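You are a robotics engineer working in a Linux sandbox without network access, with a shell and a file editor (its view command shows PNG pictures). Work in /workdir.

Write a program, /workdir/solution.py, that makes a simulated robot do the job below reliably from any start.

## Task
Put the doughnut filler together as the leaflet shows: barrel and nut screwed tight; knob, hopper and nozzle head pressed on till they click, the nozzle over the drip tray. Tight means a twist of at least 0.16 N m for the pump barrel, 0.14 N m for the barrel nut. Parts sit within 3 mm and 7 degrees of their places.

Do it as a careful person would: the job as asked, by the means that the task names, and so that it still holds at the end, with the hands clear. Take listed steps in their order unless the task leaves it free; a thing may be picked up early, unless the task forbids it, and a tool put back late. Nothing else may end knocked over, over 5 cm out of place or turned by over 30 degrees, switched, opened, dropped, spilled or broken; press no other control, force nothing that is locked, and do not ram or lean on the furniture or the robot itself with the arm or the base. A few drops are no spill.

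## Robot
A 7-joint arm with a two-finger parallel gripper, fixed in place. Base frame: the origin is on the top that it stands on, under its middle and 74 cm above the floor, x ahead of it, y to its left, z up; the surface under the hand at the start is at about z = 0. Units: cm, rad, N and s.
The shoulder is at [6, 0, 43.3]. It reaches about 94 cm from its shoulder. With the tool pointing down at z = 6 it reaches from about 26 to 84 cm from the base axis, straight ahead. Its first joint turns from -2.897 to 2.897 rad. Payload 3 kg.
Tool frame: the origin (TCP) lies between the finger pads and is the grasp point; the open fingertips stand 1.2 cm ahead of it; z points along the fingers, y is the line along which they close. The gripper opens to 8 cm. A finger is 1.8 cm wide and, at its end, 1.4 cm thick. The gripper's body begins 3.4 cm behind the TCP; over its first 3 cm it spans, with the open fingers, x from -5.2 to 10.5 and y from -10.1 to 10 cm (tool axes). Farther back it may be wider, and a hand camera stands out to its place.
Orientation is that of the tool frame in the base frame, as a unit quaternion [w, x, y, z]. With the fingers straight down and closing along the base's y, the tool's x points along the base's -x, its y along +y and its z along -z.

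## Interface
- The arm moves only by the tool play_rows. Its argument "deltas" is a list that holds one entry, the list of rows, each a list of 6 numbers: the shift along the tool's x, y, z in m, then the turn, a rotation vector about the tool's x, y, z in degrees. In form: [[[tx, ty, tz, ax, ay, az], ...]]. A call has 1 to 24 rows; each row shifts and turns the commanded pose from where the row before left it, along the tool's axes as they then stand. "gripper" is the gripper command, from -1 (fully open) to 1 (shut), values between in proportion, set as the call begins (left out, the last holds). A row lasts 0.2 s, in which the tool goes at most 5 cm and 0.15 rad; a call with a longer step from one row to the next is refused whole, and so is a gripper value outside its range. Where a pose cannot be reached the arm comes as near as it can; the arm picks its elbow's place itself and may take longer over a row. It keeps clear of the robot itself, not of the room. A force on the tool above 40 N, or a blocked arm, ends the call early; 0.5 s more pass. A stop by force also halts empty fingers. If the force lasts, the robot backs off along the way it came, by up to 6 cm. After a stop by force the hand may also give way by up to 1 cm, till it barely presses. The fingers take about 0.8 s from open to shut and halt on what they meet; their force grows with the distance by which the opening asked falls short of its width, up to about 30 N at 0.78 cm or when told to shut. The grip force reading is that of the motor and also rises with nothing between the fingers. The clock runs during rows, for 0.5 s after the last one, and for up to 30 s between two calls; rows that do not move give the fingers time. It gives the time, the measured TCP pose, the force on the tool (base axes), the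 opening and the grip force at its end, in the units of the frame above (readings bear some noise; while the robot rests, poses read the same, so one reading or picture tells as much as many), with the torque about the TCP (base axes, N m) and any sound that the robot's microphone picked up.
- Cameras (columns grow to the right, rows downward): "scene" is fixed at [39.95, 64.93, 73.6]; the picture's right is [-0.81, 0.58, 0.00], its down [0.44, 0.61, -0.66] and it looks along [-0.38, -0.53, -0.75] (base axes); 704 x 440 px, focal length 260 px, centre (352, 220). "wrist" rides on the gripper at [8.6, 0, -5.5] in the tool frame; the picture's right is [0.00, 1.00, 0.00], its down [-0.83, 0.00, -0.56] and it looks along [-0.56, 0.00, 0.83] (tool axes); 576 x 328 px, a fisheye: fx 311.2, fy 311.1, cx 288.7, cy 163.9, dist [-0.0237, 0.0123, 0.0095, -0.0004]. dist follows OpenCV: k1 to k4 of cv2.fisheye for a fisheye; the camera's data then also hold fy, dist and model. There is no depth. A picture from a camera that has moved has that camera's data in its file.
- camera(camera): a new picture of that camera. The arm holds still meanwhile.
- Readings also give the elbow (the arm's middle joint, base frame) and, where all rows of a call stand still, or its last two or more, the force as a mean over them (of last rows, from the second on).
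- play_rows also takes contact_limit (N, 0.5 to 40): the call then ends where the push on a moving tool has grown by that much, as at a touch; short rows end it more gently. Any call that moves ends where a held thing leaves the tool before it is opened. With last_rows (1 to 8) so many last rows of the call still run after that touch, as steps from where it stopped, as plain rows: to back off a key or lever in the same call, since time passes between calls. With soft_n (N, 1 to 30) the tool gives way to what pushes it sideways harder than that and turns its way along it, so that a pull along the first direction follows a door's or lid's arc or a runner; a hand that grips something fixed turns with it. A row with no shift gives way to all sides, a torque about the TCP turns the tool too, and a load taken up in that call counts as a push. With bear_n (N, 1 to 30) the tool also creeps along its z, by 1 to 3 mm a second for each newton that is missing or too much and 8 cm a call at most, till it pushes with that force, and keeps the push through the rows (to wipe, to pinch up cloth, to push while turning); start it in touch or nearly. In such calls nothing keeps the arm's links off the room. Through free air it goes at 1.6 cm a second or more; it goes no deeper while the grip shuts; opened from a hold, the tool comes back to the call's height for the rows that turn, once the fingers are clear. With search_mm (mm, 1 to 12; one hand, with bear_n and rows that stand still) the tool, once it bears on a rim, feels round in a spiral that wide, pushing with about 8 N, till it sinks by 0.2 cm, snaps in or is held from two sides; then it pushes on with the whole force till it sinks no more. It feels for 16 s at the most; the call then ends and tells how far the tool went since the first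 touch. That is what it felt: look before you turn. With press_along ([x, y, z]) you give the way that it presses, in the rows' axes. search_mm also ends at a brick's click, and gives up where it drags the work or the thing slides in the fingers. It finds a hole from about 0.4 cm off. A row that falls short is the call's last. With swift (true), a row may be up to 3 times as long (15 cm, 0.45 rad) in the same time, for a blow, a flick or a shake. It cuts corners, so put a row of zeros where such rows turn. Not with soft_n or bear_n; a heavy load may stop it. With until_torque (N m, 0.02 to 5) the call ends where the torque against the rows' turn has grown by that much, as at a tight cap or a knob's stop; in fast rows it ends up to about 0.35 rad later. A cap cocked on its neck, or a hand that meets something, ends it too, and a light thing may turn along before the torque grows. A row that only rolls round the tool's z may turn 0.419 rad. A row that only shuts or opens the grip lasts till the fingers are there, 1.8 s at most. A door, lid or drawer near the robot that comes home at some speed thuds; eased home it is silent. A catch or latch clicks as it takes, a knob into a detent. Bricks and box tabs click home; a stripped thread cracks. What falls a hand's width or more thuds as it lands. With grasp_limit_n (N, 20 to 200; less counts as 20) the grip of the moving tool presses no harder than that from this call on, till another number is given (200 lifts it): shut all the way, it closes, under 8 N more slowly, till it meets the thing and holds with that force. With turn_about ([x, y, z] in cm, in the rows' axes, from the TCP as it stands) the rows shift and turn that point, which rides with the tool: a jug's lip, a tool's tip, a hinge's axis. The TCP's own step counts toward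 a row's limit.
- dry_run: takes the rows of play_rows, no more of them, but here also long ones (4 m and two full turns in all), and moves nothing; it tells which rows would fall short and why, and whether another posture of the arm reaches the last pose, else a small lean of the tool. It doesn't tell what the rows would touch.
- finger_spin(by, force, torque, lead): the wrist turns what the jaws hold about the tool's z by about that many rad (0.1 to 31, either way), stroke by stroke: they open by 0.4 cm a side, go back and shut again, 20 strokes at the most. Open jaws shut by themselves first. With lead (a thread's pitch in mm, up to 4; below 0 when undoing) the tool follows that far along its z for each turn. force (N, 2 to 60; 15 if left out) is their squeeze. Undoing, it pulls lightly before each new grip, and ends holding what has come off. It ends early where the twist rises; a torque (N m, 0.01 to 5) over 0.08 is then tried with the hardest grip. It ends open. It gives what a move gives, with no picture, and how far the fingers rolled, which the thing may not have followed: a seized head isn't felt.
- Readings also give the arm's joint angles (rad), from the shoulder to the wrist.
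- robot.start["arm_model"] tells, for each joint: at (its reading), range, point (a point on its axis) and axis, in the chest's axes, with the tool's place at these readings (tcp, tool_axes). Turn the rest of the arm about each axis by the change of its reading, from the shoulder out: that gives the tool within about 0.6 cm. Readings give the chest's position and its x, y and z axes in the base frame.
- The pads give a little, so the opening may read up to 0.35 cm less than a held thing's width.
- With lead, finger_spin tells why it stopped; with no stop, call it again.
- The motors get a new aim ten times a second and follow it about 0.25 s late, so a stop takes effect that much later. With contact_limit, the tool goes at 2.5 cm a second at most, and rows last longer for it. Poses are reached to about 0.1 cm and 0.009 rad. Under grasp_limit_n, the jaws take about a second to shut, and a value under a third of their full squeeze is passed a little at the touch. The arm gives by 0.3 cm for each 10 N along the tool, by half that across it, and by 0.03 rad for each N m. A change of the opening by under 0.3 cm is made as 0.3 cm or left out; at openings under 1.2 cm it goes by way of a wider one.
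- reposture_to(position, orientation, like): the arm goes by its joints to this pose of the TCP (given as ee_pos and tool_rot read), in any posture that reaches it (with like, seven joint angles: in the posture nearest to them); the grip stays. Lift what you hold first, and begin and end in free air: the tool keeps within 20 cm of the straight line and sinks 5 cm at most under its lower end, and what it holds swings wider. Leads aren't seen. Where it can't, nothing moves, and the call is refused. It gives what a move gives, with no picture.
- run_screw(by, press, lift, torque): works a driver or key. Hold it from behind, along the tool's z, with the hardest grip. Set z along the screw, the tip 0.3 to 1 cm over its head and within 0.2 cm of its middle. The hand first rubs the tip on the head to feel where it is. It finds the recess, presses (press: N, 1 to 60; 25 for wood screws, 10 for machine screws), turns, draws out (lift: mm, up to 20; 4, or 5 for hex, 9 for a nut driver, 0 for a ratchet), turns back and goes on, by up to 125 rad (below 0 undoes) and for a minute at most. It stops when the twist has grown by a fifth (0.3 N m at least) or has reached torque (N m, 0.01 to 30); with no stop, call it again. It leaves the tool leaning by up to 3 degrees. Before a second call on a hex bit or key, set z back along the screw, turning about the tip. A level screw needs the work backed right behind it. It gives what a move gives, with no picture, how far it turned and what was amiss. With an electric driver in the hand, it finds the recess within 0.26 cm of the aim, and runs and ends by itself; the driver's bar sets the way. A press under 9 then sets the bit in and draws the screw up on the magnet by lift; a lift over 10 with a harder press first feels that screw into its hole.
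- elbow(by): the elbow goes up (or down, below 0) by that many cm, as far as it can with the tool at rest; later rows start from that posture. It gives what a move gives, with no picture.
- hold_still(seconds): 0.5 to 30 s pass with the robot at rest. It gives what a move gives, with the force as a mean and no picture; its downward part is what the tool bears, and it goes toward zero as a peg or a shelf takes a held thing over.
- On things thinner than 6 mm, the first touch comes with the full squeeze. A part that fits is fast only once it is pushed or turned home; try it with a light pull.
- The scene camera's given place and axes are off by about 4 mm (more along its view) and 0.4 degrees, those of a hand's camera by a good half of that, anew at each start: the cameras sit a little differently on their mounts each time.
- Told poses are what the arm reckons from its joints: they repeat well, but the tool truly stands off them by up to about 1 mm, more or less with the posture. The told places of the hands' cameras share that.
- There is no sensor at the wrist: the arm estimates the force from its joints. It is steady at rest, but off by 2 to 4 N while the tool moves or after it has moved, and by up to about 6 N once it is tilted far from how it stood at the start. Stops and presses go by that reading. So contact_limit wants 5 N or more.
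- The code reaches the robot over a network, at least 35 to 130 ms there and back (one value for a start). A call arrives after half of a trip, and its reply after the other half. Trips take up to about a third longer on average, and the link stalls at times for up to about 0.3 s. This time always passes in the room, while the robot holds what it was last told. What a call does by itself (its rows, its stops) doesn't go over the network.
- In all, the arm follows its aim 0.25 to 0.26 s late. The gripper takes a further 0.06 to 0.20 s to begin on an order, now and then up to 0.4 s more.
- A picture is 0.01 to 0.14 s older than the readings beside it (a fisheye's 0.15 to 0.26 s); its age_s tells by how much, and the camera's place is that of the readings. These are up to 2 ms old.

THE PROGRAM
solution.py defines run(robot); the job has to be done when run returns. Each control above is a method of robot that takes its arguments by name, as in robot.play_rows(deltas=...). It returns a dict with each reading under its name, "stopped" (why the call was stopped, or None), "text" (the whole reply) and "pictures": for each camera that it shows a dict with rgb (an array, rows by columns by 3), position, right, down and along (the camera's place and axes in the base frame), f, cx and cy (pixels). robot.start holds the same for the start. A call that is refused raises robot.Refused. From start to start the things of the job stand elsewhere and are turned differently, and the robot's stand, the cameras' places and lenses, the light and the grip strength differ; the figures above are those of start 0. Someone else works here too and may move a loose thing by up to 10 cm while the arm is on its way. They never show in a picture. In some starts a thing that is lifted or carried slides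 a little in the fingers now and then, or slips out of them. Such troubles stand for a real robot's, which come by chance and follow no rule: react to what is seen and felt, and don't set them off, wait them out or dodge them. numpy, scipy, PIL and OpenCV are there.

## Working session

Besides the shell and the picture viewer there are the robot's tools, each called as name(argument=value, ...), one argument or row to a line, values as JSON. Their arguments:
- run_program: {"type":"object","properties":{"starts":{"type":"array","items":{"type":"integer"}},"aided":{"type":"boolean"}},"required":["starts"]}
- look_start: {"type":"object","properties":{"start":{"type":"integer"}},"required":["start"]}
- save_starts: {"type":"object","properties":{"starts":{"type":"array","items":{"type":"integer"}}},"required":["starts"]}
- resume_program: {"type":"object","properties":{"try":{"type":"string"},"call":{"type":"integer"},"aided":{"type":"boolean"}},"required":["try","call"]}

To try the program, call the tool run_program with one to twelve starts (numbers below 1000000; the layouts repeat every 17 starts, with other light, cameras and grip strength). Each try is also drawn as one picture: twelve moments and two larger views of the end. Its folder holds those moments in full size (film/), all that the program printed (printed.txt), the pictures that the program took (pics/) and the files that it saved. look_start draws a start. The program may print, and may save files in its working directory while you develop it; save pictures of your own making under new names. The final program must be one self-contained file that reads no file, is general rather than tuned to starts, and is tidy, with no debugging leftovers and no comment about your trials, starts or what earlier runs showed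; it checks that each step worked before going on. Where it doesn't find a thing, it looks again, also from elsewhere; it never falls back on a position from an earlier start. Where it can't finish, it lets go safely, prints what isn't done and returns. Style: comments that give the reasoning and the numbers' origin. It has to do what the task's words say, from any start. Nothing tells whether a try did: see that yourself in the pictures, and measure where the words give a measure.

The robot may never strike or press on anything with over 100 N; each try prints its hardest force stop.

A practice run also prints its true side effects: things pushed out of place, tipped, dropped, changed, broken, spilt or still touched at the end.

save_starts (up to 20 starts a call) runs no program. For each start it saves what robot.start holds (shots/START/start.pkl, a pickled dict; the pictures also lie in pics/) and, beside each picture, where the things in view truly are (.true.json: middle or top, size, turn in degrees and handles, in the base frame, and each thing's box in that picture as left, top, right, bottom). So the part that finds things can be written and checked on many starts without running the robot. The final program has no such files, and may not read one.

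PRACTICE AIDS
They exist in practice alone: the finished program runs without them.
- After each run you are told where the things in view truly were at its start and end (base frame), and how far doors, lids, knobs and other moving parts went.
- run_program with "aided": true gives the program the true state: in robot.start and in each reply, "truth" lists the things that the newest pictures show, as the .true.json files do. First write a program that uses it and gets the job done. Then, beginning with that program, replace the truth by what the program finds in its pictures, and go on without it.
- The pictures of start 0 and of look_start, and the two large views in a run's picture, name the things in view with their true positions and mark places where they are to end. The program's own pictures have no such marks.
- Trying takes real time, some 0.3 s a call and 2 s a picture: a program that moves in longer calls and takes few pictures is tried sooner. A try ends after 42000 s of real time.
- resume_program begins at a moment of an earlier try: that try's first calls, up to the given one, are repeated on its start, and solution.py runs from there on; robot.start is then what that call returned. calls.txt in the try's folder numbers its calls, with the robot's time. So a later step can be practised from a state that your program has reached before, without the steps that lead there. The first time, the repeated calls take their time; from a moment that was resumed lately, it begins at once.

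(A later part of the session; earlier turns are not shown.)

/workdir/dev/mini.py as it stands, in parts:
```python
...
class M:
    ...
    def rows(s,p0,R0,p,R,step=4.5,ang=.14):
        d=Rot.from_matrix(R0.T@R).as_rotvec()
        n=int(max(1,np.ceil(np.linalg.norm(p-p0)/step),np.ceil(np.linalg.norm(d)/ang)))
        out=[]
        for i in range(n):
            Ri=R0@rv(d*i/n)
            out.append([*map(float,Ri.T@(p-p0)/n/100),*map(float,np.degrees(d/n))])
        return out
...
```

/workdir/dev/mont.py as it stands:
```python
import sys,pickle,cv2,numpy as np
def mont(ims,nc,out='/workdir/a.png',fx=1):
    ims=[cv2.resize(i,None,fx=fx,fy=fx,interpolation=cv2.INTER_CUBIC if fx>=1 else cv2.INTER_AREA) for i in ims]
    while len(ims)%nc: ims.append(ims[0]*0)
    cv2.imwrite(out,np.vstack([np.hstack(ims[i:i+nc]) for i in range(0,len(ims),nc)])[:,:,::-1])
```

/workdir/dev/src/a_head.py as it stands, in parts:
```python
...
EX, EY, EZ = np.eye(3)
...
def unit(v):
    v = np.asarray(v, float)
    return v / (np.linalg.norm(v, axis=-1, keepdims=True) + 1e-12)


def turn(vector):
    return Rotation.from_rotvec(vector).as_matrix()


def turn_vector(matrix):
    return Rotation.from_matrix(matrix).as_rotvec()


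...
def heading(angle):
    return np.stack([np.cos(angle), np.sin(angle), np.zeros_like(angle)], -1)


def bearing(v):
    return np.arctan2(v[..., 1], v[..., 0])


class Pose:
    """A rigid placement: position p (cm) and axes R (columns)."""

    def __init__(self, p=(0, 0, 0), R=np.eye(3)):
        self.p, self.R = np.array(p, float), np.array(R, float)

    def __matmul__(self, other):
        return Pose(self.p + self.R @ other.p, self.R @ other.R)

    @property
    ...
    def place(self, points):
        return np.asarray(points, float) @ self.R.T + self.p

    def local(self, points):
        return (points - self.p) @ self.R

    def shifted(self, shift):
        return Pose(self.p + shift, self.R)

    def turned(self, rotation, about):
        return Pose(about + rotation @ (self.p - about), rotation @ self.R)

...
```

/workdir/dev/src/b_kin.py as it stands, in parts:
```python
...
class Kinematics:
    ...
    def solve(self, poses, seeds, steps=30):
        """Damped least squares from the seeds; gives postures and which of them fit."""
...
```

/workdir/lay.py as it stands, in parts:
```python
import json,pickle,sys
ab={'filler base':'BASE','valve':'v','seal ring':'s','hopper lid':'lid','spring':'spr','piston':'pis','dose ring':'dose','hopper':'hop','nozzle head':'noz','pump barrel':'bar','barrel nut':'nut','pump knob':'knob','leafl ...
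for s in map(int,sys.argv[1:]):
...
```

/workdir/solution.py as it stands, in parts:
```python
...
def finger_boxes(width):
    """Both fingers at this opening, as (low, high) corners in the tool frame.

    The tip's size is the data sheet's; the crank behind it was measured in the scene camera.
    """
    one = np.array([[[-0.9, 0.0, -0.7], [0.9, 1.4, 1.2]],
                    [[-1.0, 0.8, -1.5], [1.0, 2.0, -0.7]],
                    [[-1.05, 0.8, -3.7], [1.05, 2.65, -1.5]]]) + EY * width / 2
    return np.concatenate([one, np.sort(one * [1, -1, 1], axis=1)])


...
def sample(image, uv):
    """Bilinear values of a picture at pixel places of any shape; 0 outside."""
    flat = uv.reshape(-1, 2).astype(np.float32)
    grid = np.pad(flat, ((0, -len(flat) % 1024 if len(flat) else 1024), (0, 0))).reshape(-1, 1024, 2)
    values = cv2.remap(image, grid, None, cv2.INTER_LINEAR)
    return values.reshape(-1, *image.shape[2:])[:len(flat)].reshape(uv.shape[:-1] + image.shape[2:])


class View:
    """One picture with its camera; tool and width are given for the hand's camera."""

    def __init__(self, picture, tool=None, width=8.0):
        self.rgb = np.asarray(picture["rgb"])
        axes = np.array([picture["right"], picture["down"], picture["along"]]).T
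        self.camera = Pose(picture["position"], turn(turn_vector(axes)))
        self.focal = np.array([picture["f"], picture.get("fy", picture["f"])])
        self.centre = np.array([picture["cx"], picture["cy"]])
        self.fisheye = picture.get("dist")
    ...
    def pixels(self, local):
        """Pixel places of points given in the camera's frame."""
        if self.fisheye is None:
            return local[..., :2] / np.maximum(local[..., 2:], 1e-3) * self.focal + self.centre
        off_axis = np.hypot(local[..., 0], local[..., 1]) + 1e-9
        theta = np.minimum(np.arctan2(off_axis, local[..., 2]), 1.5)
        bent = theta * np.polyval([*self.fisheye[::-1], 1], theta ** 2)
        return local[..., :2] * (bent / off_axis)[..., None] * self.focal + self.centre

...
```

View /workdir/a.png

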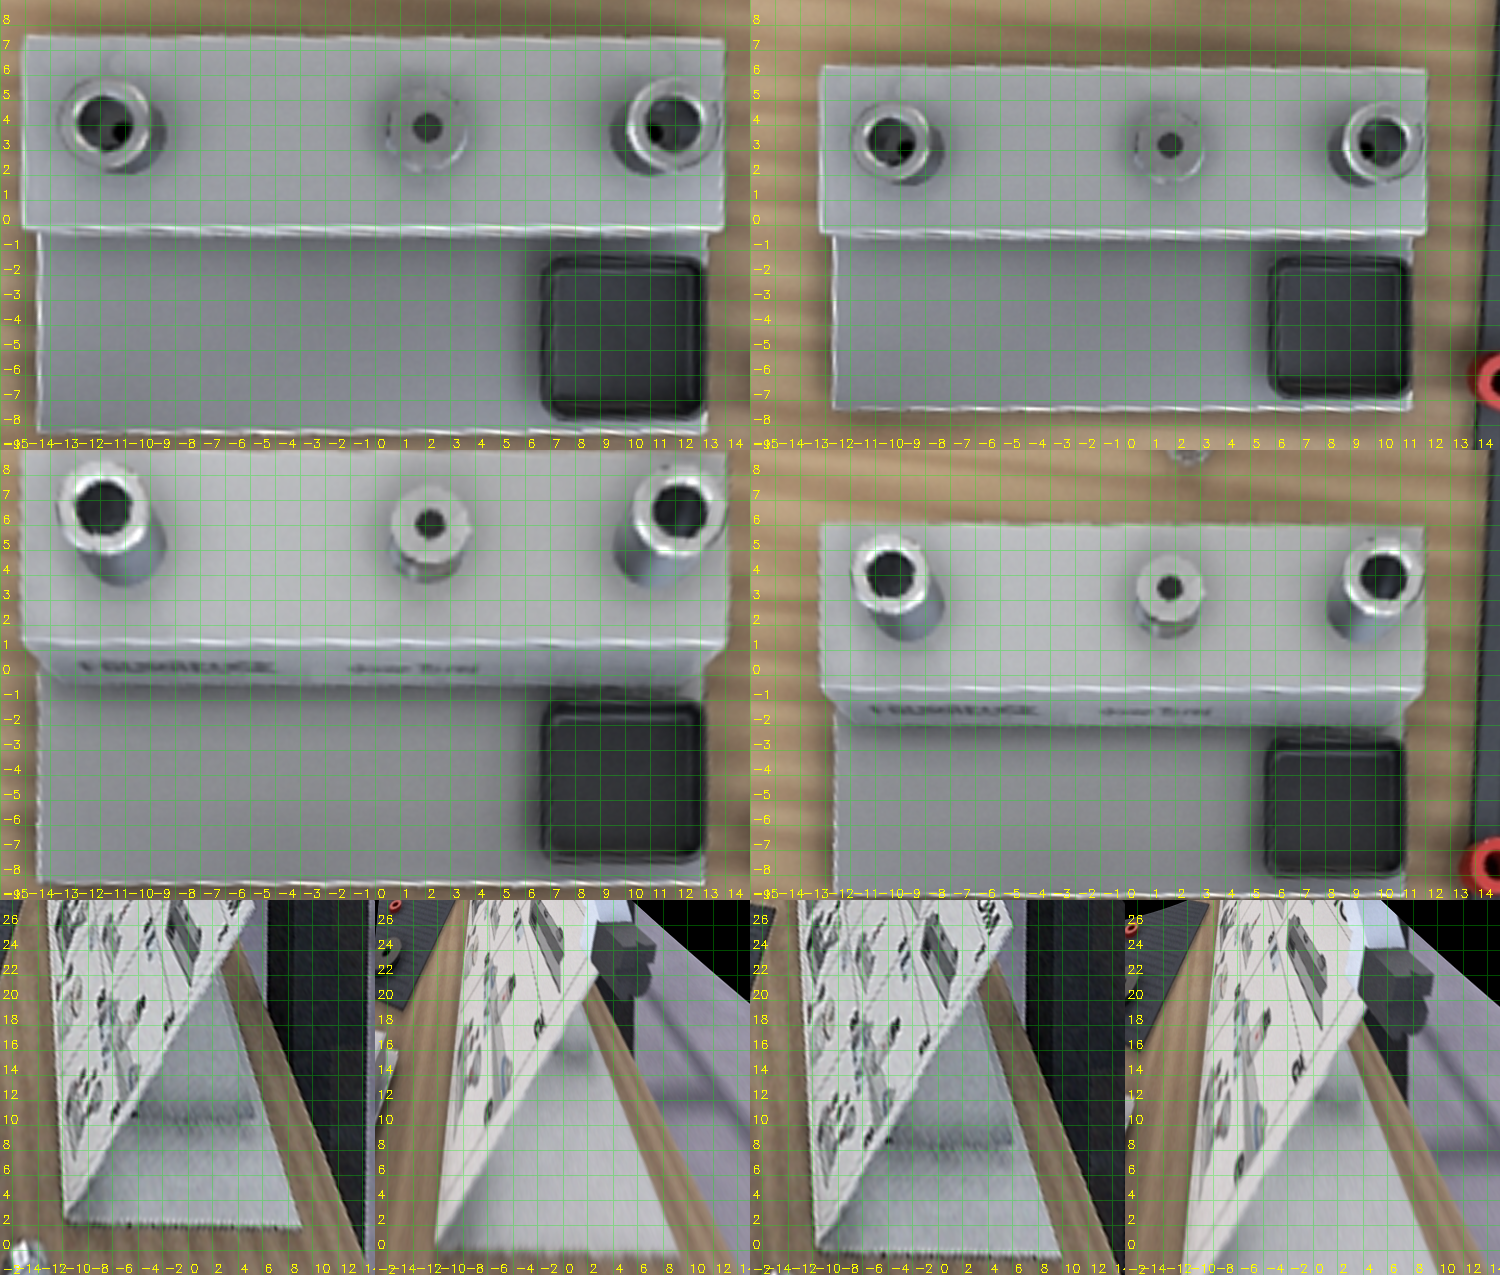

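```bash
cd /workdir; cat > dev/src/d_shapes.py <<'E'
# ------------------------------------------------------------------ shapes

def spaced(low, high, step):
    """Middles of equal cells, about step wide, between low and high."""
    count = max(1, int(round((high - low) / step)))
    return low + (np.arange(count) + 0.5) * (high - low) / count


class Lathe:
    """A stack of hollow cones: rows of (z0, z1, r0, r1, bore, material)."""

    def __init__(self, rows, pose=Pose()):
        self.rows, self.pose = rows, pose

    def edges(self, eye, step):
        """Points and tangents of the rims and of the side lines as seen from eye."""
        points, tangents, rims = [], [], set()
        for z0, z1, r0, r1, _, _ in self.rows:
            rims |= {(z0, r0), (z1, r1)}
            slope = (r1 - r0) / (z1 - z0)
            grazing = (r0 + slope * (eye[2] - z0)) / (np.hypot(*eye[:2]) + 1e-9)
            if abs(grazing) < 1:
                z = spaced(0, z1 - z0, step)[:, None]
                for out in heading(bearing(eye) + np.arccos(grazing) * np.array([-1, 1])):
                    points.append(out * (r0 + slope * z) + EZ * (z0 + z))
                    tangents.append(np.tile(unit(out * slope + EZ), (len(z), 1)))
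        first, last = self.rows[0], self.rows[-1]
        for z, r in sorted(rims | {(first[0], first[4]), (last[1], last[4])}):
            if r > 0:
                around = spaced(0, 2 * np.pi, step / r)
                points.append(heading(around) * r + EZ * z)
                tangents.append(heading(around + np.pi / 2))
        return np.vstack(points), np.vstack(tangents)

    def blocks(self, points):
        """Which points lie inside opaque matter."""
        r, z = np.hypot(points[..., 0], points[..., 1]), points[..., 2]
        inside = np.zeros(r.shape, bool)
        for z0, z1, r0, r1, bore, material in self.rows:
            if material not in ("clear", "wire"):
                outer = r0 + (z - z0) * (r1 - r0) / (z1 - z0)
                inside |= (z > z0) & (z < z1) & (r < outer - 0.02) & (r > bore + 0.02)
        return inside

    def surface(self, step):
        """Points on the outside, with their materials."""
        patches = []
        for i, (z0, z1, r0, r1, bore, material) in enumerate(self.rows):
            below = self.rows[i - 1][3] if i else bore
            above = self.rows[i + 1][2] if i + 1 < len(self.rows) else bore
            side = np.linspace(0, 1, 2 + int(np.hypot(z1 - z0, r1 - r0) / step))
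            rings = [(z0 + t * (z1 - z0), r0 + t * (r1 - r0)) for t in side]
            rings += [(z, r) for z, inner, outer in ((z0, below, r0), (z1, above, r1))
                      if outer > inner + 0.25 for r in spaced(inner, outer, step)]
            patches += [(heading(spaced(0, 2 * np.pi, step / r)) * r + EZ * z, material)
                        for z, r in rings]
        return patches


class Block:
    """A box between two corners."""

    def __init__(self, low, high, material, pose=Pose()):
        self.ends, self.material, self.pose = np.array([low, high], float), material, pose

    def edges(self, eye, step):
        points, tangents = [], []
        for k, along in enumerate(np.eye(3)):
            run = spaced(0, self.ends[1, k] - self.ends[0, k], 3 * step)[:, None] * along
            for corner in box_corners(self.ends[None])[0][CORNERS[:, k] == 0]:
                points.append(corner + run)
                tangents.append(np.tile(along, (len(run), 1)))
        return np.vstack(points), np.vstack(tangents)

    def blocks(self, points):
        return ((points > self.ends[0]) & (points < self.ends[1])).all(-1)

    def surface(self, step):
        lines = [np.linspace(a, b, 2 + int((b - a) / step)) for a, b in self.ends.T]
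        points = np.stack(np.meshgrid(*lines), -1).reshape(-1, 3)
        return [(points[~self.blocks(points)], self.material)]


class Shape:
    """A thing's form. Parts have their origin under their axis, z up as assembled."""

    def __init__(self, name, *pieces, step=0.5):
        self.name, self.pieces = name, pieces
        patches = [(piece.pose.place(points), material)
                   for piece in pieces for points, material in piece.surface(step)]
        self.cloud = np.vstack([points for points, _ in patches])
        self.materials = np.concatenate([[material] * len(points) for points, material in patches])
        self.height = self.cloud[:, 2].max()
        self.middle = EZ * self.height / 2
        self.reach = np.linalg.norm(self.cloud - self.middle, axis=1).max()

    def in_sight(self, points, eye):
        """Which of these points of the shape its own matter leaves visible from eye."""
        way = np.geomspace(0.12, 2 * self.reach, 22)[:, None]
        rays = points[:, None] + unit(eye - points)[:, None] * way
        return ~np.any([piece.blocks(piece.pose.local(rays)).any(1) for piece in self.pieces], 0)

    def edges(self, eye, step):
        points, tangents = [], []
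        for piece in self.pieces:
            p, t = piece.edges(piece.pose.local(eye), step)
            points.append(piece.pose.place(p))
            tangents.append(t @ piece.pose.R.T)
        points, tangents = np.vstack(points), np.vstack(tangents)
        seen = self.in_sight(points, eye)
        return points[seen], tangents[seen]


# All sizes (cm) were measured in close pictures of the hand's camera.
VALVE = Shape("valve", Lathe([(0, 1.8, 0.8, 0.8, 0, "white"), (1.8, 3.6, 0.55, 0.55, 0, "white")]), step=0.3)
SEAL = Shape("seal ring", Lathe([(0, 0.9, 2.3, 2.3, 1.6, "blue")]), step=0.4)
BARREL = Shape("pump barrel", Lathe([(0, 1.5, 2.0, 2.0, 1.5, "steel"), (1.5, 7.3, 1.8, 1.8, 1.5, "milky"),
                                     (7.3, 8.5, 1.85, 1.85, 1.5, "steel")]))
SPRING = Shape("spring", Lathe([(0, 5.1, 1.18, 1.18, 1.18, "wire")]), step=0.4)
PISTON = Shape("piston", Lathe([(0, 1.6, 1.4, 1.4, 0, "white"), (1.6, 8.0, 0.5, 0.5, 0, "steel"),
                                (8.0, 9.0, 0.35, 0.35, 0, "steel")]), step=0.4)
NUT = Shape("barrel nut", Lathe([(0, 1.0, 2.48, 2.48, 1.9, "black"), (1.0, 1.6, 2.48, 2.48, 0.65, "black")]))
DOSE = Shape("dose ring", Lathe([(0, 1.2, 1.3, 1.3, 0.65, "red")]), step=0.3)
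KNOB = Shape("pump knob", Lathe([(0, 1.2, 1.1, 1.1, 0.4, "black"), (1.2, 2.3, 1.9, 1.9, 0, "black"),
                                 (2.3, 2.9, 1.9, 0.7, 0, "black")]), step=0.4)
HOPPER = Shape("hopper", Lathe([(0, 2.4, 2.1, 2.1, 1.5, "steel"), (2.4, 7.8, 2.1, 5.05, 0, "clear"),
                                (7.8, 11.0, 5.05, 5.05, 4.8, "clear")]))
NOZZLE = Shape("nozzle head", Lathe([(0, 4.1, 2.1, 2.1, 1.5, "steel"), (4.1, 4.6, 2.1, 1.6, 0, "steel")]),
               Lathe([(2.0, 7.85, 0.36, 0.26, 0, "steel")], Pose([0, 0, 3.6], turn(EX * np.pi / 2))))
LID = Shape("hopper lid", Lathe([(0, 0.7, 4.6, 4.6, 0, "white"), (0.7, 1.1, 5.2, 5.2, 0, "white"),
                                 (1.1, 3.3, 1.1, 1.1, 0, "white")]))

DECK = 5.4      # the top of the base's block
INLET, PUMP, OUTLET = (np.array([x, 3.0, DECK]) for x in (-8.5, 2.0, 10.0))
BASE = Shape("filler base",
             Block([-13.5, -8, 0], [13.5, 8, 0.6], "steel"),
             Block([-12, -0.25, 0.6], [12, 6.25, DECK], "steel"),
             Block([6.9, -7.3, 0.6], [13.1, -1.1, 1.4], "black"),
             Lathe([(0, 2.0, 1.5, 1.5, 0.95, "steel")], Pose(INLET)),
             Lathe([(0, 1.2, 1.3, 1.3, 0.5, "steel")], Pose(PUMP)),
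             Lathe([(0, 2.0, 1.5, 1.5, 0.95, "steel")], Pose(OUTLET)), step=0.8)
LEAFLET = Shape("leaflet",
                Block([-21, 0, 0], [21, 0.3, 30.2], "white", Pose([0, -9.65, 0.2], turn(-EX * 0.52))),
                Block([-21, -9.4, 0], [21, 9.65, 0.2], "white"), step=1.2)


E
cat > dev/src/c_view.py <<'E'
# ---------------------------------------------------------------- pictures

def finger_boxes(width):
    """Both fingers at this opening, as (low, high) corners in the tool frame.

    The tip's size is the data sheet's; the crank behind it was measured in the scene camera.
    """
    one = np.array([[[-0.9, 0.0, -0.7], [0.9, 1.4, 1.2]],
                    [[-1.0, 0.8, -1.5], [1.0, 2.0, -0.7]],
                    [[-1.05, 0.8, -3.7], [1.05, 2.65, -1.5]]]) + EY * width / 2
    return np.concatenate([one, np.sort(one * [1, -1, 1], axis=1)])


# Palm, flange with its handle and plug, the box on the palm's back, camera stalk, camera.
HAND_BOXES = np.array([[[-2.0, -10.2, -10.5], [2.0, 10.2, -3.6]],
                       [[-2.6, -10.2, -15.5], [2.6, 9.5, -10.5]],
                       [[-5.2, -1.9, -7.4], [-2.0, 1.9, -3.7]],
                       [[2.0, -0.6, -10.0], [7.2, 0.6, -6.5]],
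                       [[7.0, -1.4, -8.2], [11.2, 1.4, -4.6]]])
CORNERS = np.indices((2, 2, 2)).reshape(3, -1).T


def box_corners(boxes):
    return boxes[:, None, 0] + CORNERS * (boxes[:, 1] - boxes[:, 0])[:, None]


def sample(image, uv):
    """Bilinear values of a picture at pixel places of any shape; 0 outside."""
    count = uv.size // 2
    grid = np.zeros((count // 256 + 1, 256, 2), np.float32)     # remap wants a 2-D grid
    grid.reshape(-1, 2)[:count] = uv.reshape(-1, 2)
    values = cv2.remap(image, grid, None, cv2.INTER_LINEAR)
    return values.reshape(-1, *image.shape[2:])[:count].reshape(uv.shape[:-1] + image.shape[2:])


def blur(image, sigma):
    return cv2.GaussianBlur(np.asarray(image, np.float32), (0, 0), sigma)


def ramp(value, zero, one):
    return np.clip((value - zero) / (one - zero), 0, 1)


class View:
    """One picture with its camera; tool and width are given for the hand's camera."""

    def __init__(self, picture, tool=None, width=8.0):
        self.rgb = np.asarray(picture["rgb"])
        axes = np.array([picture["right"], picture["down"], picture["along"]]).T
        self.camera = Pose(picture["position"], turn(turn_vector(axes)))
        self.focal = np.array([picture["f"], picture.get("fy", picture["f"])])
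        self.centre = np.array([picture["cx"], picture["cy"]])
        self.fisheye = picture.get("dist")
        self.tool = tool
        self.open = np.zeros(self.rgb.shape[:2], np.float32)     # 1 where the room is seen
        self.open[2:-2, 2:-2] = 1
        if tool is not None:
            for corners in box_corners(finger_boxes(width) + [[-0.12] * 3, [0.12] * 3]):
                outline = cv2.convexHull(self.project(tool.place(corners)).round().astype(np.int32))
                cv2.fillConvexPoly(self.open, outline, 0)
        # Edges are sought in brightness and in hue; wood grain has hardly any in hue.
        mix = np.array([[1 / 3, 1 / 3, 1 / 3], [0.7, 0, -0.7], [0.35, -0.7, 0.35]], np.float32)
        channels = blur(self.rgb, 0.6) @ mix.T
        gx, gy = (cv2.Sobel(channels, -1, *order, scale=1 / 8) for order in ((1, 0), (0, 1)))
        self.tensor = np.dstack([(gx * gx).sum(2), (gx * gy).sum(2), (gy * gy).sum(2)]) * self.open[..., None]
        self.level = blur(channels[..., 0], 4) + 25

    def pixels(self, local):
        """Pixel places of points given in the camera's frame."""
        if self.fisheye is None:
            return local[..., :2] / np.maximum(local[..., 2:], 1e-3) * self.focal + self.centre
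        off_axis = np.hypot(local[..., 0], local[..., 1]) + 1e-9
        theta = np.minimum(np.arctan2(off_axis, local[..., 2]), 1.5)
        bent = theta * np.polyval([*self.fisheye[::-1], 1], theta ** 2)
        return local[..., :2] * (bent / off_axis)[..., None] * self.focal + self.centre

    def project(self, points):
        return self.pixels(self.camera.local(points))

    def sees(self, points):
        return sample(self.open, self.project(points)) > 0.99

    def scale(self, point):
        """Pixels per cm at this point."""
        return self.focal[0] / np.linalg.norm(point - self.camera.p)

    def edge_energy(self, uv, normals, offsets):
        """Squared contrast per pixel of edges that cross the normals, at offsets along them."""
        t = sample(self.tensor, uv[:, None] + normals[:, None] * offsets[:, None])
        nx, ny = normals[:, :1], normals[:, 1:]
        across = (t[..., 0] - t[..., 2]) * (nx * nx - ny * ny) + 4 * t[..., 1] * nx * ny
        across = np.maximum(across, 0) ** 2 / (t[..., 0] + t[..., 2] + 1e-6)
        return across / np.maximum(sample(self.level, uv), 25)[:, None] ** 2


E
cat > dev/src/e_fit.py <<'E'
# ------------------------------------------------- fitting shapes to edges

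Outline = namedtuple("Outline", "points uv normals pull")


def outline(shape, pose, view):
    """The shape's visible edges in a view; pull is the pixels across the edge per cm of shift."""
    step = np.clip(3 / view.scale(pose.place(shape.middle)), shape.reach / 60, 0.5)
    points, tangents = shape.edges(pose.local(view.camera.p), step)
    points, tangents = pose.place(points), tangents @ pose.R.T
    uv = view.project(points)
    slope = (view.project(points[:, None] + 0.01 * np.eye(3)) - uv[:, None]) / 0.01
    normals = unit(np.einsum("nk,nkj->nj", tangents, slope))[:, ::-1] * [1, -1]
    keep = sample(view.open, uv[:, None] + normals[:, None] * [[-2], [2]]).min(1) > 0.99
    return Outline(points[keep], uv[keep], normals[keep], np.einsum("nkj,nj->nk", slope, normals)[keep])


def fit(shape, guess, views, spread, reach=0.5, axes=np.eye(3), mount_spread=None):
    """Moves a shape from guess onto the edges in the views; gives its pose and the mount's error.

    spread: how far (cm, rad) it may plausibly be off along and about the given axes.
    Each model edge is drawn toward the picture's edges under a bell that narrows from reach
    (cm) to a pixel, so near edges win over strong ones. With mount_spread, the error of the
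    camera's mount is solved for as well.
    """
    pose, mount = guess, Pose()
    frame = np.kron(np.eye(2), axes)
    prior = np.diag(1 / np.square([*spread, *(mount_spread or [1e-6] * 6)]))
    told, total = [view.camera for view in views], np.zeros(12)
    for width in (reach, reach / 2, reach / 5, 0):
        middle, lines = pose.place(shape.middle), []
        for view in views:
            edge = outline(shape, pose, view)
            sigma = max(1.0, width * view.scale(middle) / 1.5)
            offsets = np.arange(-3 * sigma - 2, 3 * sigma + 2.1, 0.5 if sigma < 3 else 1.0)
            energy = view.edge_energy(edge.uv, edge.normals, offsets)
            if sigma > 1.5:     # while the bell is wide, all clear edges count alike
                energy = energy / (1 + energy / 0.06 ** 2)
            pull = edge.pull @ view.camera.R
            J = np.hstack([np.hstack([edge.pull, np.cross(edge.points - middle, edge.pull)]) @ frame,
                           -pull, -np.cross(view.camera.local(edge.points), pull)])
            lines.append((J, offsets, energy * (offsets[1] - offsets[0]), sigma))
        move = np.zeros(12)
        for _ in range(7):
            A, b = prior.copy(), -prior @ total
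            for J, offsets, energy, sigma in lines:
                share = energy * np.exp(-0.5 * ((offsets - (J @ move)[:, None]) / sigma) ** 2)
                mass = share.sum(1) + 1e-12
                # Contrast under 4 % a pixel may be grain; neighbours err alike, so count a third.
                weight = mass / (mass + 0.04 ** 2) / (3 * sigma ** 2)
                A += (J.T * weight) @ J
                b += (J.T * weight) @ (share @ offsets / mass)
            move = np.linalg.solve(A, b)
        total += move
        pose = pose.turned(turn(axes @ move[3:6]), middle).shifted(axes @ move[:3])
        mount = mount @ Pose(move[6:9], turn(move[9:]))
        for view, camera in zip(views, told):
            view.camera = camera @ mount
    for view, camera in zip(views, told):
        view.camera = camera
    return pose, mount


def edge_match(shape, pose, views):
    """The share of the shape's edges that the views show where they should be."""
    found = [np.zeros(1)]
    for view in views:
        edge = outline(shape, pose, view)
        energy = view.edge_energy(edge.uv, edge.normals, np.array([-0.7, 0, 0.7])).max(1)
        found.append(ramp(np.sqrt(energy), 0.015, 0.06))
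    return np.concatenate(found).mean()


E
cat > dev/lib.py <<'E'
import glob,pickle,json,sys,time,os
sys.path.insert(0,'/workdir/dev')
from mont import mont
for f in sorted(glob.glob('/workdir/dev/src/*.py')): exec(compile(open(f).read(),f,'exec'))
np.set_printoptions(suppress=True,linewidth=200,precision=3)
def mkview(p): return View(p,Pose(p['p'],p['R']) if 'dist' in p else None,p['width'])
def crop(shape,pose,v,size=360,mult=1.15,col=(0,255,0),draw=True):
    m=pose.place(shape.middle); c=v.project(m); h=shape.reach*v.scale(m)*mult; s=size/2/h
    im=cv2.warpAffine(v.rgb,np.array([[s,0,size/2-s*c[0]],[0,s,size/2-s*c[1]]]),(size,size),flags=cv2.INTER_CUBIC)
    if draw:
      for u in (outline(shape,pose,v).uv-c)*s+size/2: cv2.circle(im,tuple(int(x) for x in np.round(u*16)),16,col,-1,cv2.LINE_AA,4)
    return im
SH={s.name:s for s in (VALVE,SEAL,BARREL,SPRING,PISTON,NUT,DOSE,KNOB,HOPPER,NOZZLE,LID,BASE,LEAFLET)}
def truth(s):
    T=json.load(open(f'/workdir/shots/{s%17}/pics/000_scene.true.json'))['things']
    return T
E
cat > /tmp/a.py <<'E'
exec(open('dev/lib.py').read())
P=sum([pickle.load(open(f'runs/005_start{s}/pics.pkl','rb')) for s in (1,7,14,4)],[])
ims=[]
for i in (0,6,9,15,18,21,27,30,33,39,42):
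    T=P[i]['T']; sh=SH[T['name']]; vs=[mkview(p) for p in P[i:i+(2 if i==15 else 3)]]
    R=turn(EZ*np.radians(T['yaw']))@turn(EY*np.radians(T['tilt']))
    g=Pose(np.array(T['centre'])-R@(sh.cloud.min(0)+sh.cloud.max(0))/2,R)
    t=time.time();p,m=fit(sh,g,vs,[.3,.3,.03,.003,.003,.1],mount_spread=[.15]*3+[.003]*3)
    print(sh.name,p.p-g.p,m.p,turn_vector(m.R),round(time.time()-t,3))
    for v in vs: v.camera=v.camera@m
    print('   ',edge_match(sh,p,vs))
    ims+=[crop(sh,p,v,310) for v in (vs[0],vs[-1])]
mont(ims,6)
E
python3 /tmp/a.py
```

```text
pump barrel [-0.18   0.03  -0.011] [ 0.002  0.254 -0.324] [-0.    -0.003 -0.001] 0.03
    0.6878969070991516
pump barrel [ 0.01  -0.101 -0.025] [ 0.015  0.273 -0.415] [-0.001 -0.005 -0.002] 0.03
    0.7201414083347456
hopper lid [-0.354 -0.193  0.028] [ 0.044  0.322 -0.456] [-0.004 -0.013 -0.   ] 0.031
    0.8622837078742321
hopper [-0.085 -0.439  0.121] [-0.013  0.098 -0.664] [-0.003 -0.004 -0.002] 0.026
    0.6806071586673429
piston [-0.063  0.106  0.007] [-0.018 -0.049 -0.167] [ 0.004  0.002 -0.002] 0.022
    0.7988120572255918
nozzle head [-0.291 -0.031  0.002] [-0.019 -0.104  0.14 ] [ 0.004  0.    -0.   ] 0.026
    0.6962140759429672
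valve [-0.009 -0.037 -0.013] [0.011 0.037 0.424] [ 0.003 -0.003  0.001] 0.018
    0.7997177307898686
spring [-0.063 -0.031 -0.027] [-0.017 -0.001 -0.085] [-0.001  0.006  0.   ] 0.017
    0.8783048807668857
seal ring [ 0.108  0.13  -0.015] [0.017 0.145 0.321] [ 0.001 -0.005  0.   ] 0.025
    0.992359150896687
barrel nut [-0.242 -0.274 -0.013] [0.094 0.315 0.005] [ 0.001 -0.007 -0.   ] 0.027
    0.9269199022447563
dose ring [-0.112 -0.384 -0.047] [0.042 0.47  0.003] [ 0.003 -0.003  0.   ] 0.018
    0.9860719247928904
```

View /workdir/a.png

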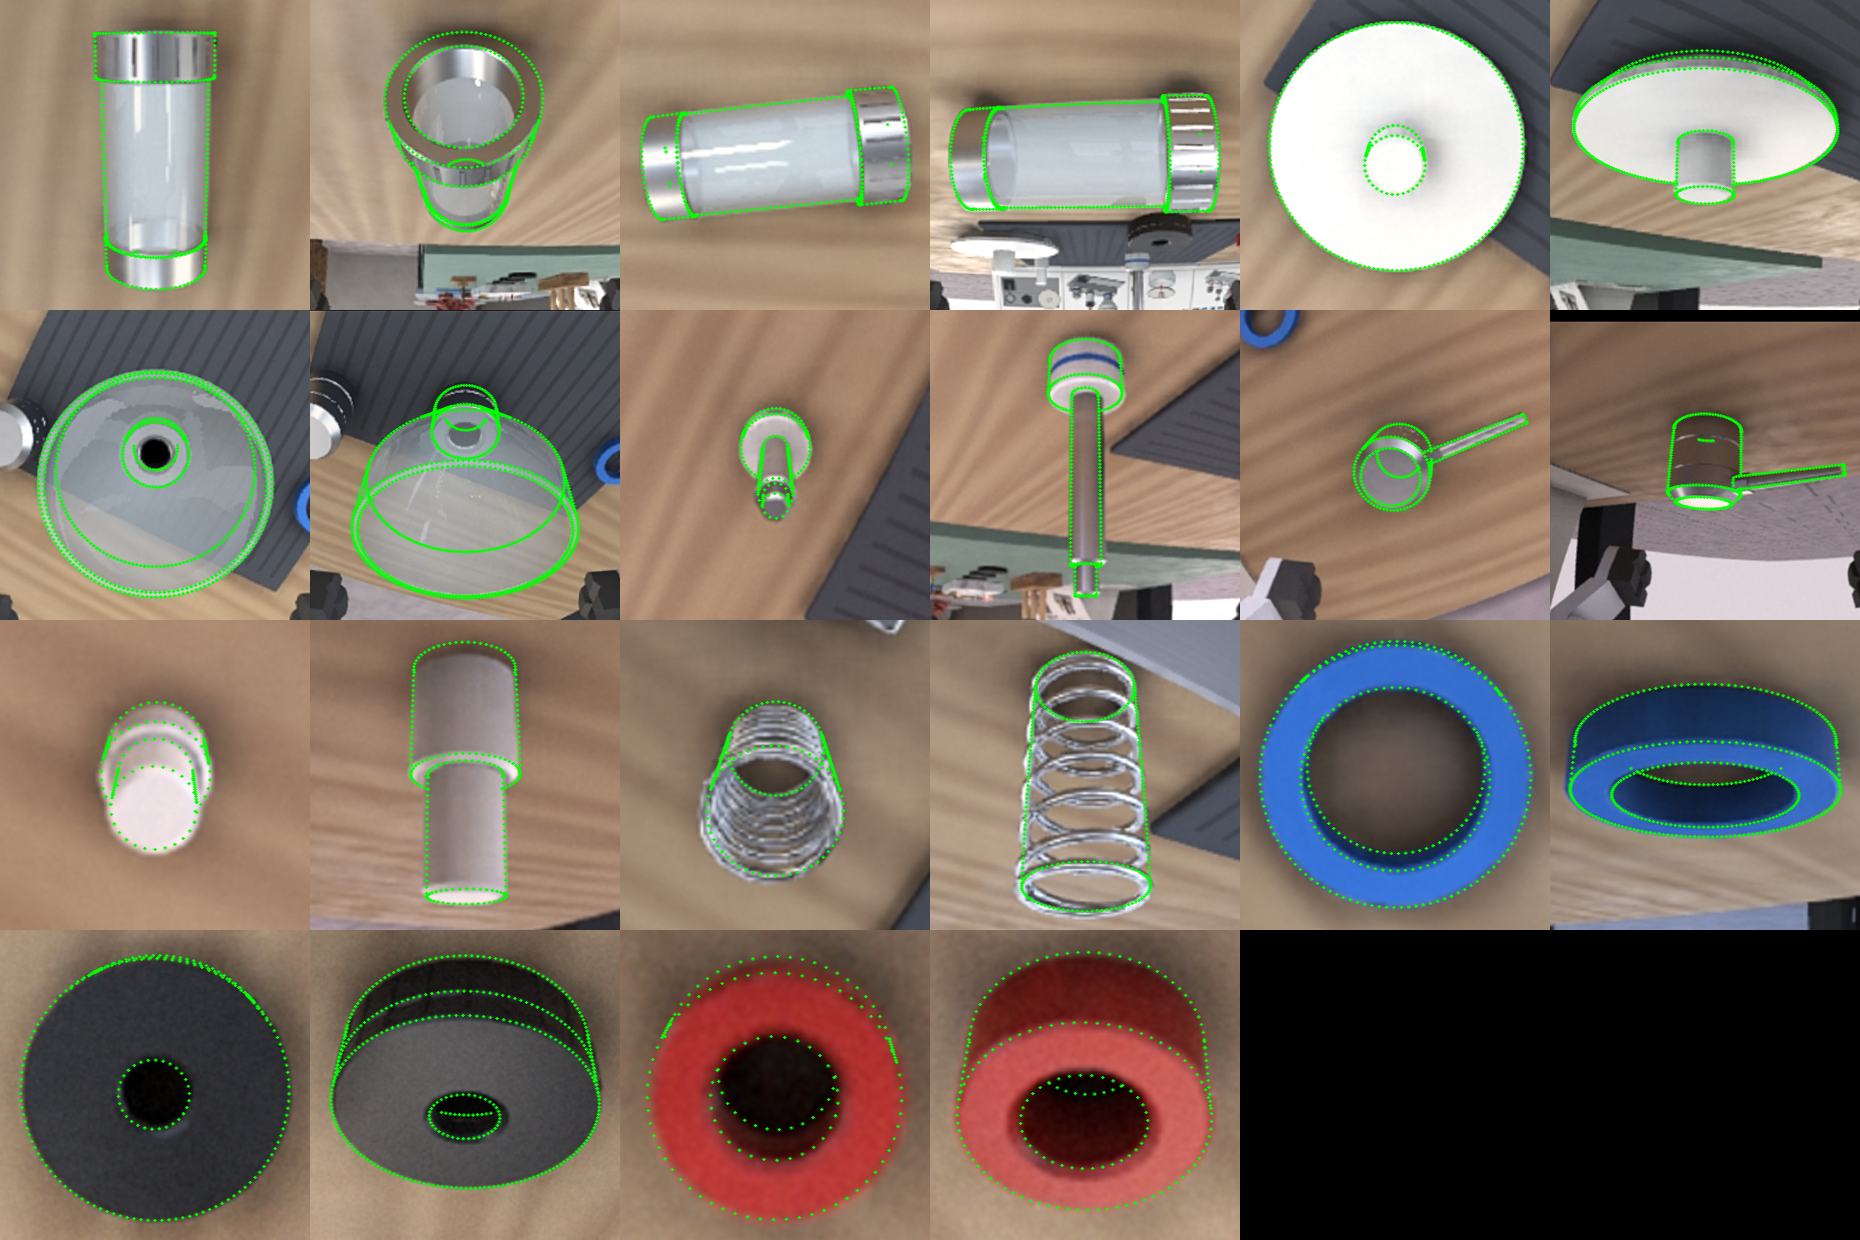

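```bash
cd /workdir; cat > /tmp/a.py <<'E'
exec(open('dev/lib.py').read())
from collections import defaultdict
D=defaultdict(list)
def tone(rgb):
    l=np.log(blur(rgb,.8)+4); return np.dstack([l[...,1],l[...,0]-l[...,1],l[...,1]-l[...,2]])
for s in range(9):
    P=pickle.load(open(f'runs/008_start{s}/pics.pkl','rb')); vs=[mkview(p) for p in P[:-1]]; W=[]
    for v in vs:
        t=tone(v.rgb); w=(t[...,1]>.05)&(t[...,1]<.5)&(t[...,2]>.1)&(t[...,1]+t[...,2]>.25)&(t[...,0]>3.8)
        m=np.median(t[w],0) if w.mean()>.02 else np.array([4.8,.23,.27]); v.t=t-m; W.append(m); D['wood'].append(v.t[w][::50])
    W=np.array(W); mats=[]
    for T in truth(s):
        R=turn(EZ*np.radians(T['yaw']))
        if T['name']=='drying mat':
            X=Pose(T['centre'],R).place(np.random.uniform(-11,11,(400,3))*[1,1,0])
            for v in vs:
                c=sample(v.t,v.project(X))[v.sees(X)]; c=c[(c[:,0]<-.25)&(c[:,1]>-.6)&(c[:,1]<0)]; D['mat'].append(c); mats.append(c)
            continue
        sh=SH[T['name']]
        if T['tilt'] and sh is not BARREL: continue
        g=Pose(np.array(T['centre'])-R@(sh.cloud.min(0)+sh.cloud.max(0))/2,R)
        if sh is BARREL: 
            X=np.array(T['centre'])+np.random.uniform(-.7,.7,(20,3))
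            for v in vs: D['barrel milky'].append(sample(v.t,v.project(X))[v.sees(X)])
            continue
        u=[v for v in vs if v.sees(g.place(sh.middle))]
        p,_=fit(sh,g,u,[.3,.3,.3,.003,.003,.1])
        for v in u:
            vis=sh.in_sight(sh.cloud,p.local(v.camera.p)); X=p.place((sh.cloud-sh.middle)*.88+sh.middle); vis&=v.sees(X)
            c=sample(v.t,v.project(X))
            for m in set(sh.materials): D[sh.name+' '+m].append(c[vis&(sh.materials==m)])
    print(s,'wood',np.median(W,0),W.std(0), 'mat',np.percentile(np.vstack(mats),[10,50,90],axis=0).T.round(2).tolist() if mats else '')
for k,v in D.items():
    v=np.vstack(v); print(f'{k:20s}',*np.percentile(v,[3,15,50,85,97],axis=0).T.round(2))
E
python3 /tmp/a.py | sed 's/0000[0-9]*//g; s/9999[0-9]*/9/g'
```

```text
0 wood [4.754 0.167 0.173] [0.06  0.01  0.014] mat [[-0.82, -0.69, -0.61], [-0.23, -0.2, -0.18], [-0.33, -0.3, -0.28]]
1 wood [5.02  0.152 0.202] [0.075 0.005 0.013] mat [[-0.84, -0.66, -0.59], [-0.21, -0.2, -0.19], [-0.31, -0.29, -0.28]]
2 wood [4.947 0.16  0.17 ] [0.074 0.007 0.013] mat [[-0.85, -0.68, -0.58], [-0.21, -0.19, -0.18], [-0.31, -0.29, -0.26]]
3 wood [4.939 0.138 0.192] [0.056 0.004 0.005] mat [[-0.93, -0.73, -0.63], [-0.22, -0.21, -0.19], [-0.31, -0.3, -0.29]]
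4 wood [4.967 0.149 0.168] [0.057 0.01  0.015] mat [[-0.86, -0.67, -0.58], [-0.21, -0.19, -0.17], [-0.31, -0.29, -0.26]]
5 wood [4.859 0.161 0.158] [0.073 0.009 0.013] mat [[-0.93, -0.72, -0.58], [-0.22, -0.2, -0.19], [-0.32, -0.3, -0.27]]
6 wood [4.957 0.115 0.162] [0.064 0.002 0.004] mat 
7 wood [4.906 0.22  0.196] [0.051 0.004 0.005] mat [[-0.83, -0.68, -0.59], [-0.21, -0.2, -0.19], [-0.31, -0.3, -0.29]]
8 wood [4.89  0.145 0.179] [0.028 0.005 0.006] mat [[-0.75, -0.64, -0.56], [-0.22, -0.2, -0.19], [-0.32, -0.3, -0.29]]
wood                 [-0.34 -0.13 -0.    0.08  0.14] [-0.02 -0.01 -0.    0.02  0.03] [-0.04 -0.02 -0.    0.01  0.03]
filler base black    [-1.33 -1.15 -0.94 -0.35  0.2 ] [-0.22 -0.19 -0.17 -0.15 -0.13] [-0.32 -0.29 -0.26 -0.23 -0.17]
filler base steel    [-0.84 -0.24  0.05  0.24  0.41] [-0.21 -0.19 -0.18 -0.16 -0.14] [-0.3  -0.28 -0.25 -0.23 -0.19]
valve white          [-0.37 -0.1   0.13  0.33  0.5 ] [-0.18 -0.16 -0.14 -0.11 -0.06] [-0.24 -0.21 -0.19 -0.14 -0.1 ]
seal ring blue       [-0.82 -0.52 -0.27 -0.16 -0.08] [-0.81 -0.76 -0.7  -0.54 -0.3 ] [-0.78 -0.76 -0.73 -0.66 -0.49]
hopper lid white     [0.16 0.34 0.44 0.52 0.57] [-0.18 -0.17 -0.16 -0.15 -0.14] [-0.22 -0.21 -0.2  -0.18 -0.16]
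spring wire          [-0.36 -0.19 -0.02  0.15  0.28] [-0.17 -0.15 -0.12 -0.09 -0.06] [-0.26 -0.23 -0.19 -0.15 -0.11]
piston white         [-0.45 -0.15  0.15  0.28  0.35] [-0.2  -0.17 -0.16 -0.13 -0.09] [-0.3  -0.24 -0.2  -0.18 -0.14]
piston steel         [-0.98 -0.61 -0.25  0.02  0.21] [-0.2  -0.18 -0.14 -0.03  0.01] [-0.29 -0.25 -0.19 -0.06  0.  ]
dose ring red        [-1.61 -1.25 -0.87 -0.6  -0.38] [0.06 0.47 0.74 0.93 1.12] [-0.28 -0.23 -0.16 -0.07  0.  ]
hopper clear         [-0.18 -0.06  0.09  0.2   0.28] [-0.23 -0.21 -0.17 -0.14 -0.11] [-0.28 -0.26 -0.22 -0.18 -0.15]
hopper steel         [-1.15 -0.65  0.03  0.25  0.34] [-0.24 -0.22 -0.2  -0.16 -0.02] [-0.33 -0.28 -0.25 -0.23 -0.05]
nozzle head steel    [-1.08 -0.54 -0.04  0.27  0.44] [-0.22 -0.18 -0.15 -0.03  0.01] [-0.32 -0.27 -0.22 -0.06  0.01]
barrel milky         [0.15 0.27 0.35 0.41 0.44] [-0.24 -0.23 -0.22 -0.2  -0.18] [-0.29 -0.28 -0.26 -0.24 -0.21]
barrel nut black     [-1.72 -1.25 -0.9  -0.63 -0.46] [-0.22 -0.19 -0.17 -0.13 -0.03] [-0.35 -0.3  -0.26 -0.2  -0.09]
pump knob black      [-1.45 -1.06 -0.82 -0.51  0.02] [-0.22 -0.19 -0.16 -0.07  0.  ] [-0.31 -0.29 -0.25 -0.15 -0.04]
leaflet white        [-0.38  0.05  0.36  0.44  0.52] [-0.18 -0.16 -0.15 -0.14 -0.13] [-0.23 -0.2  -0.18 -0.17 -0.16]
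mat                  [-1.05 -0.81 -0.68 -0.6  -0.54] [-0.23 -0.21 -0.2  -0.19 -0.17] [-0.33 -0.31 -0.3  -0.28 -0.26]
```

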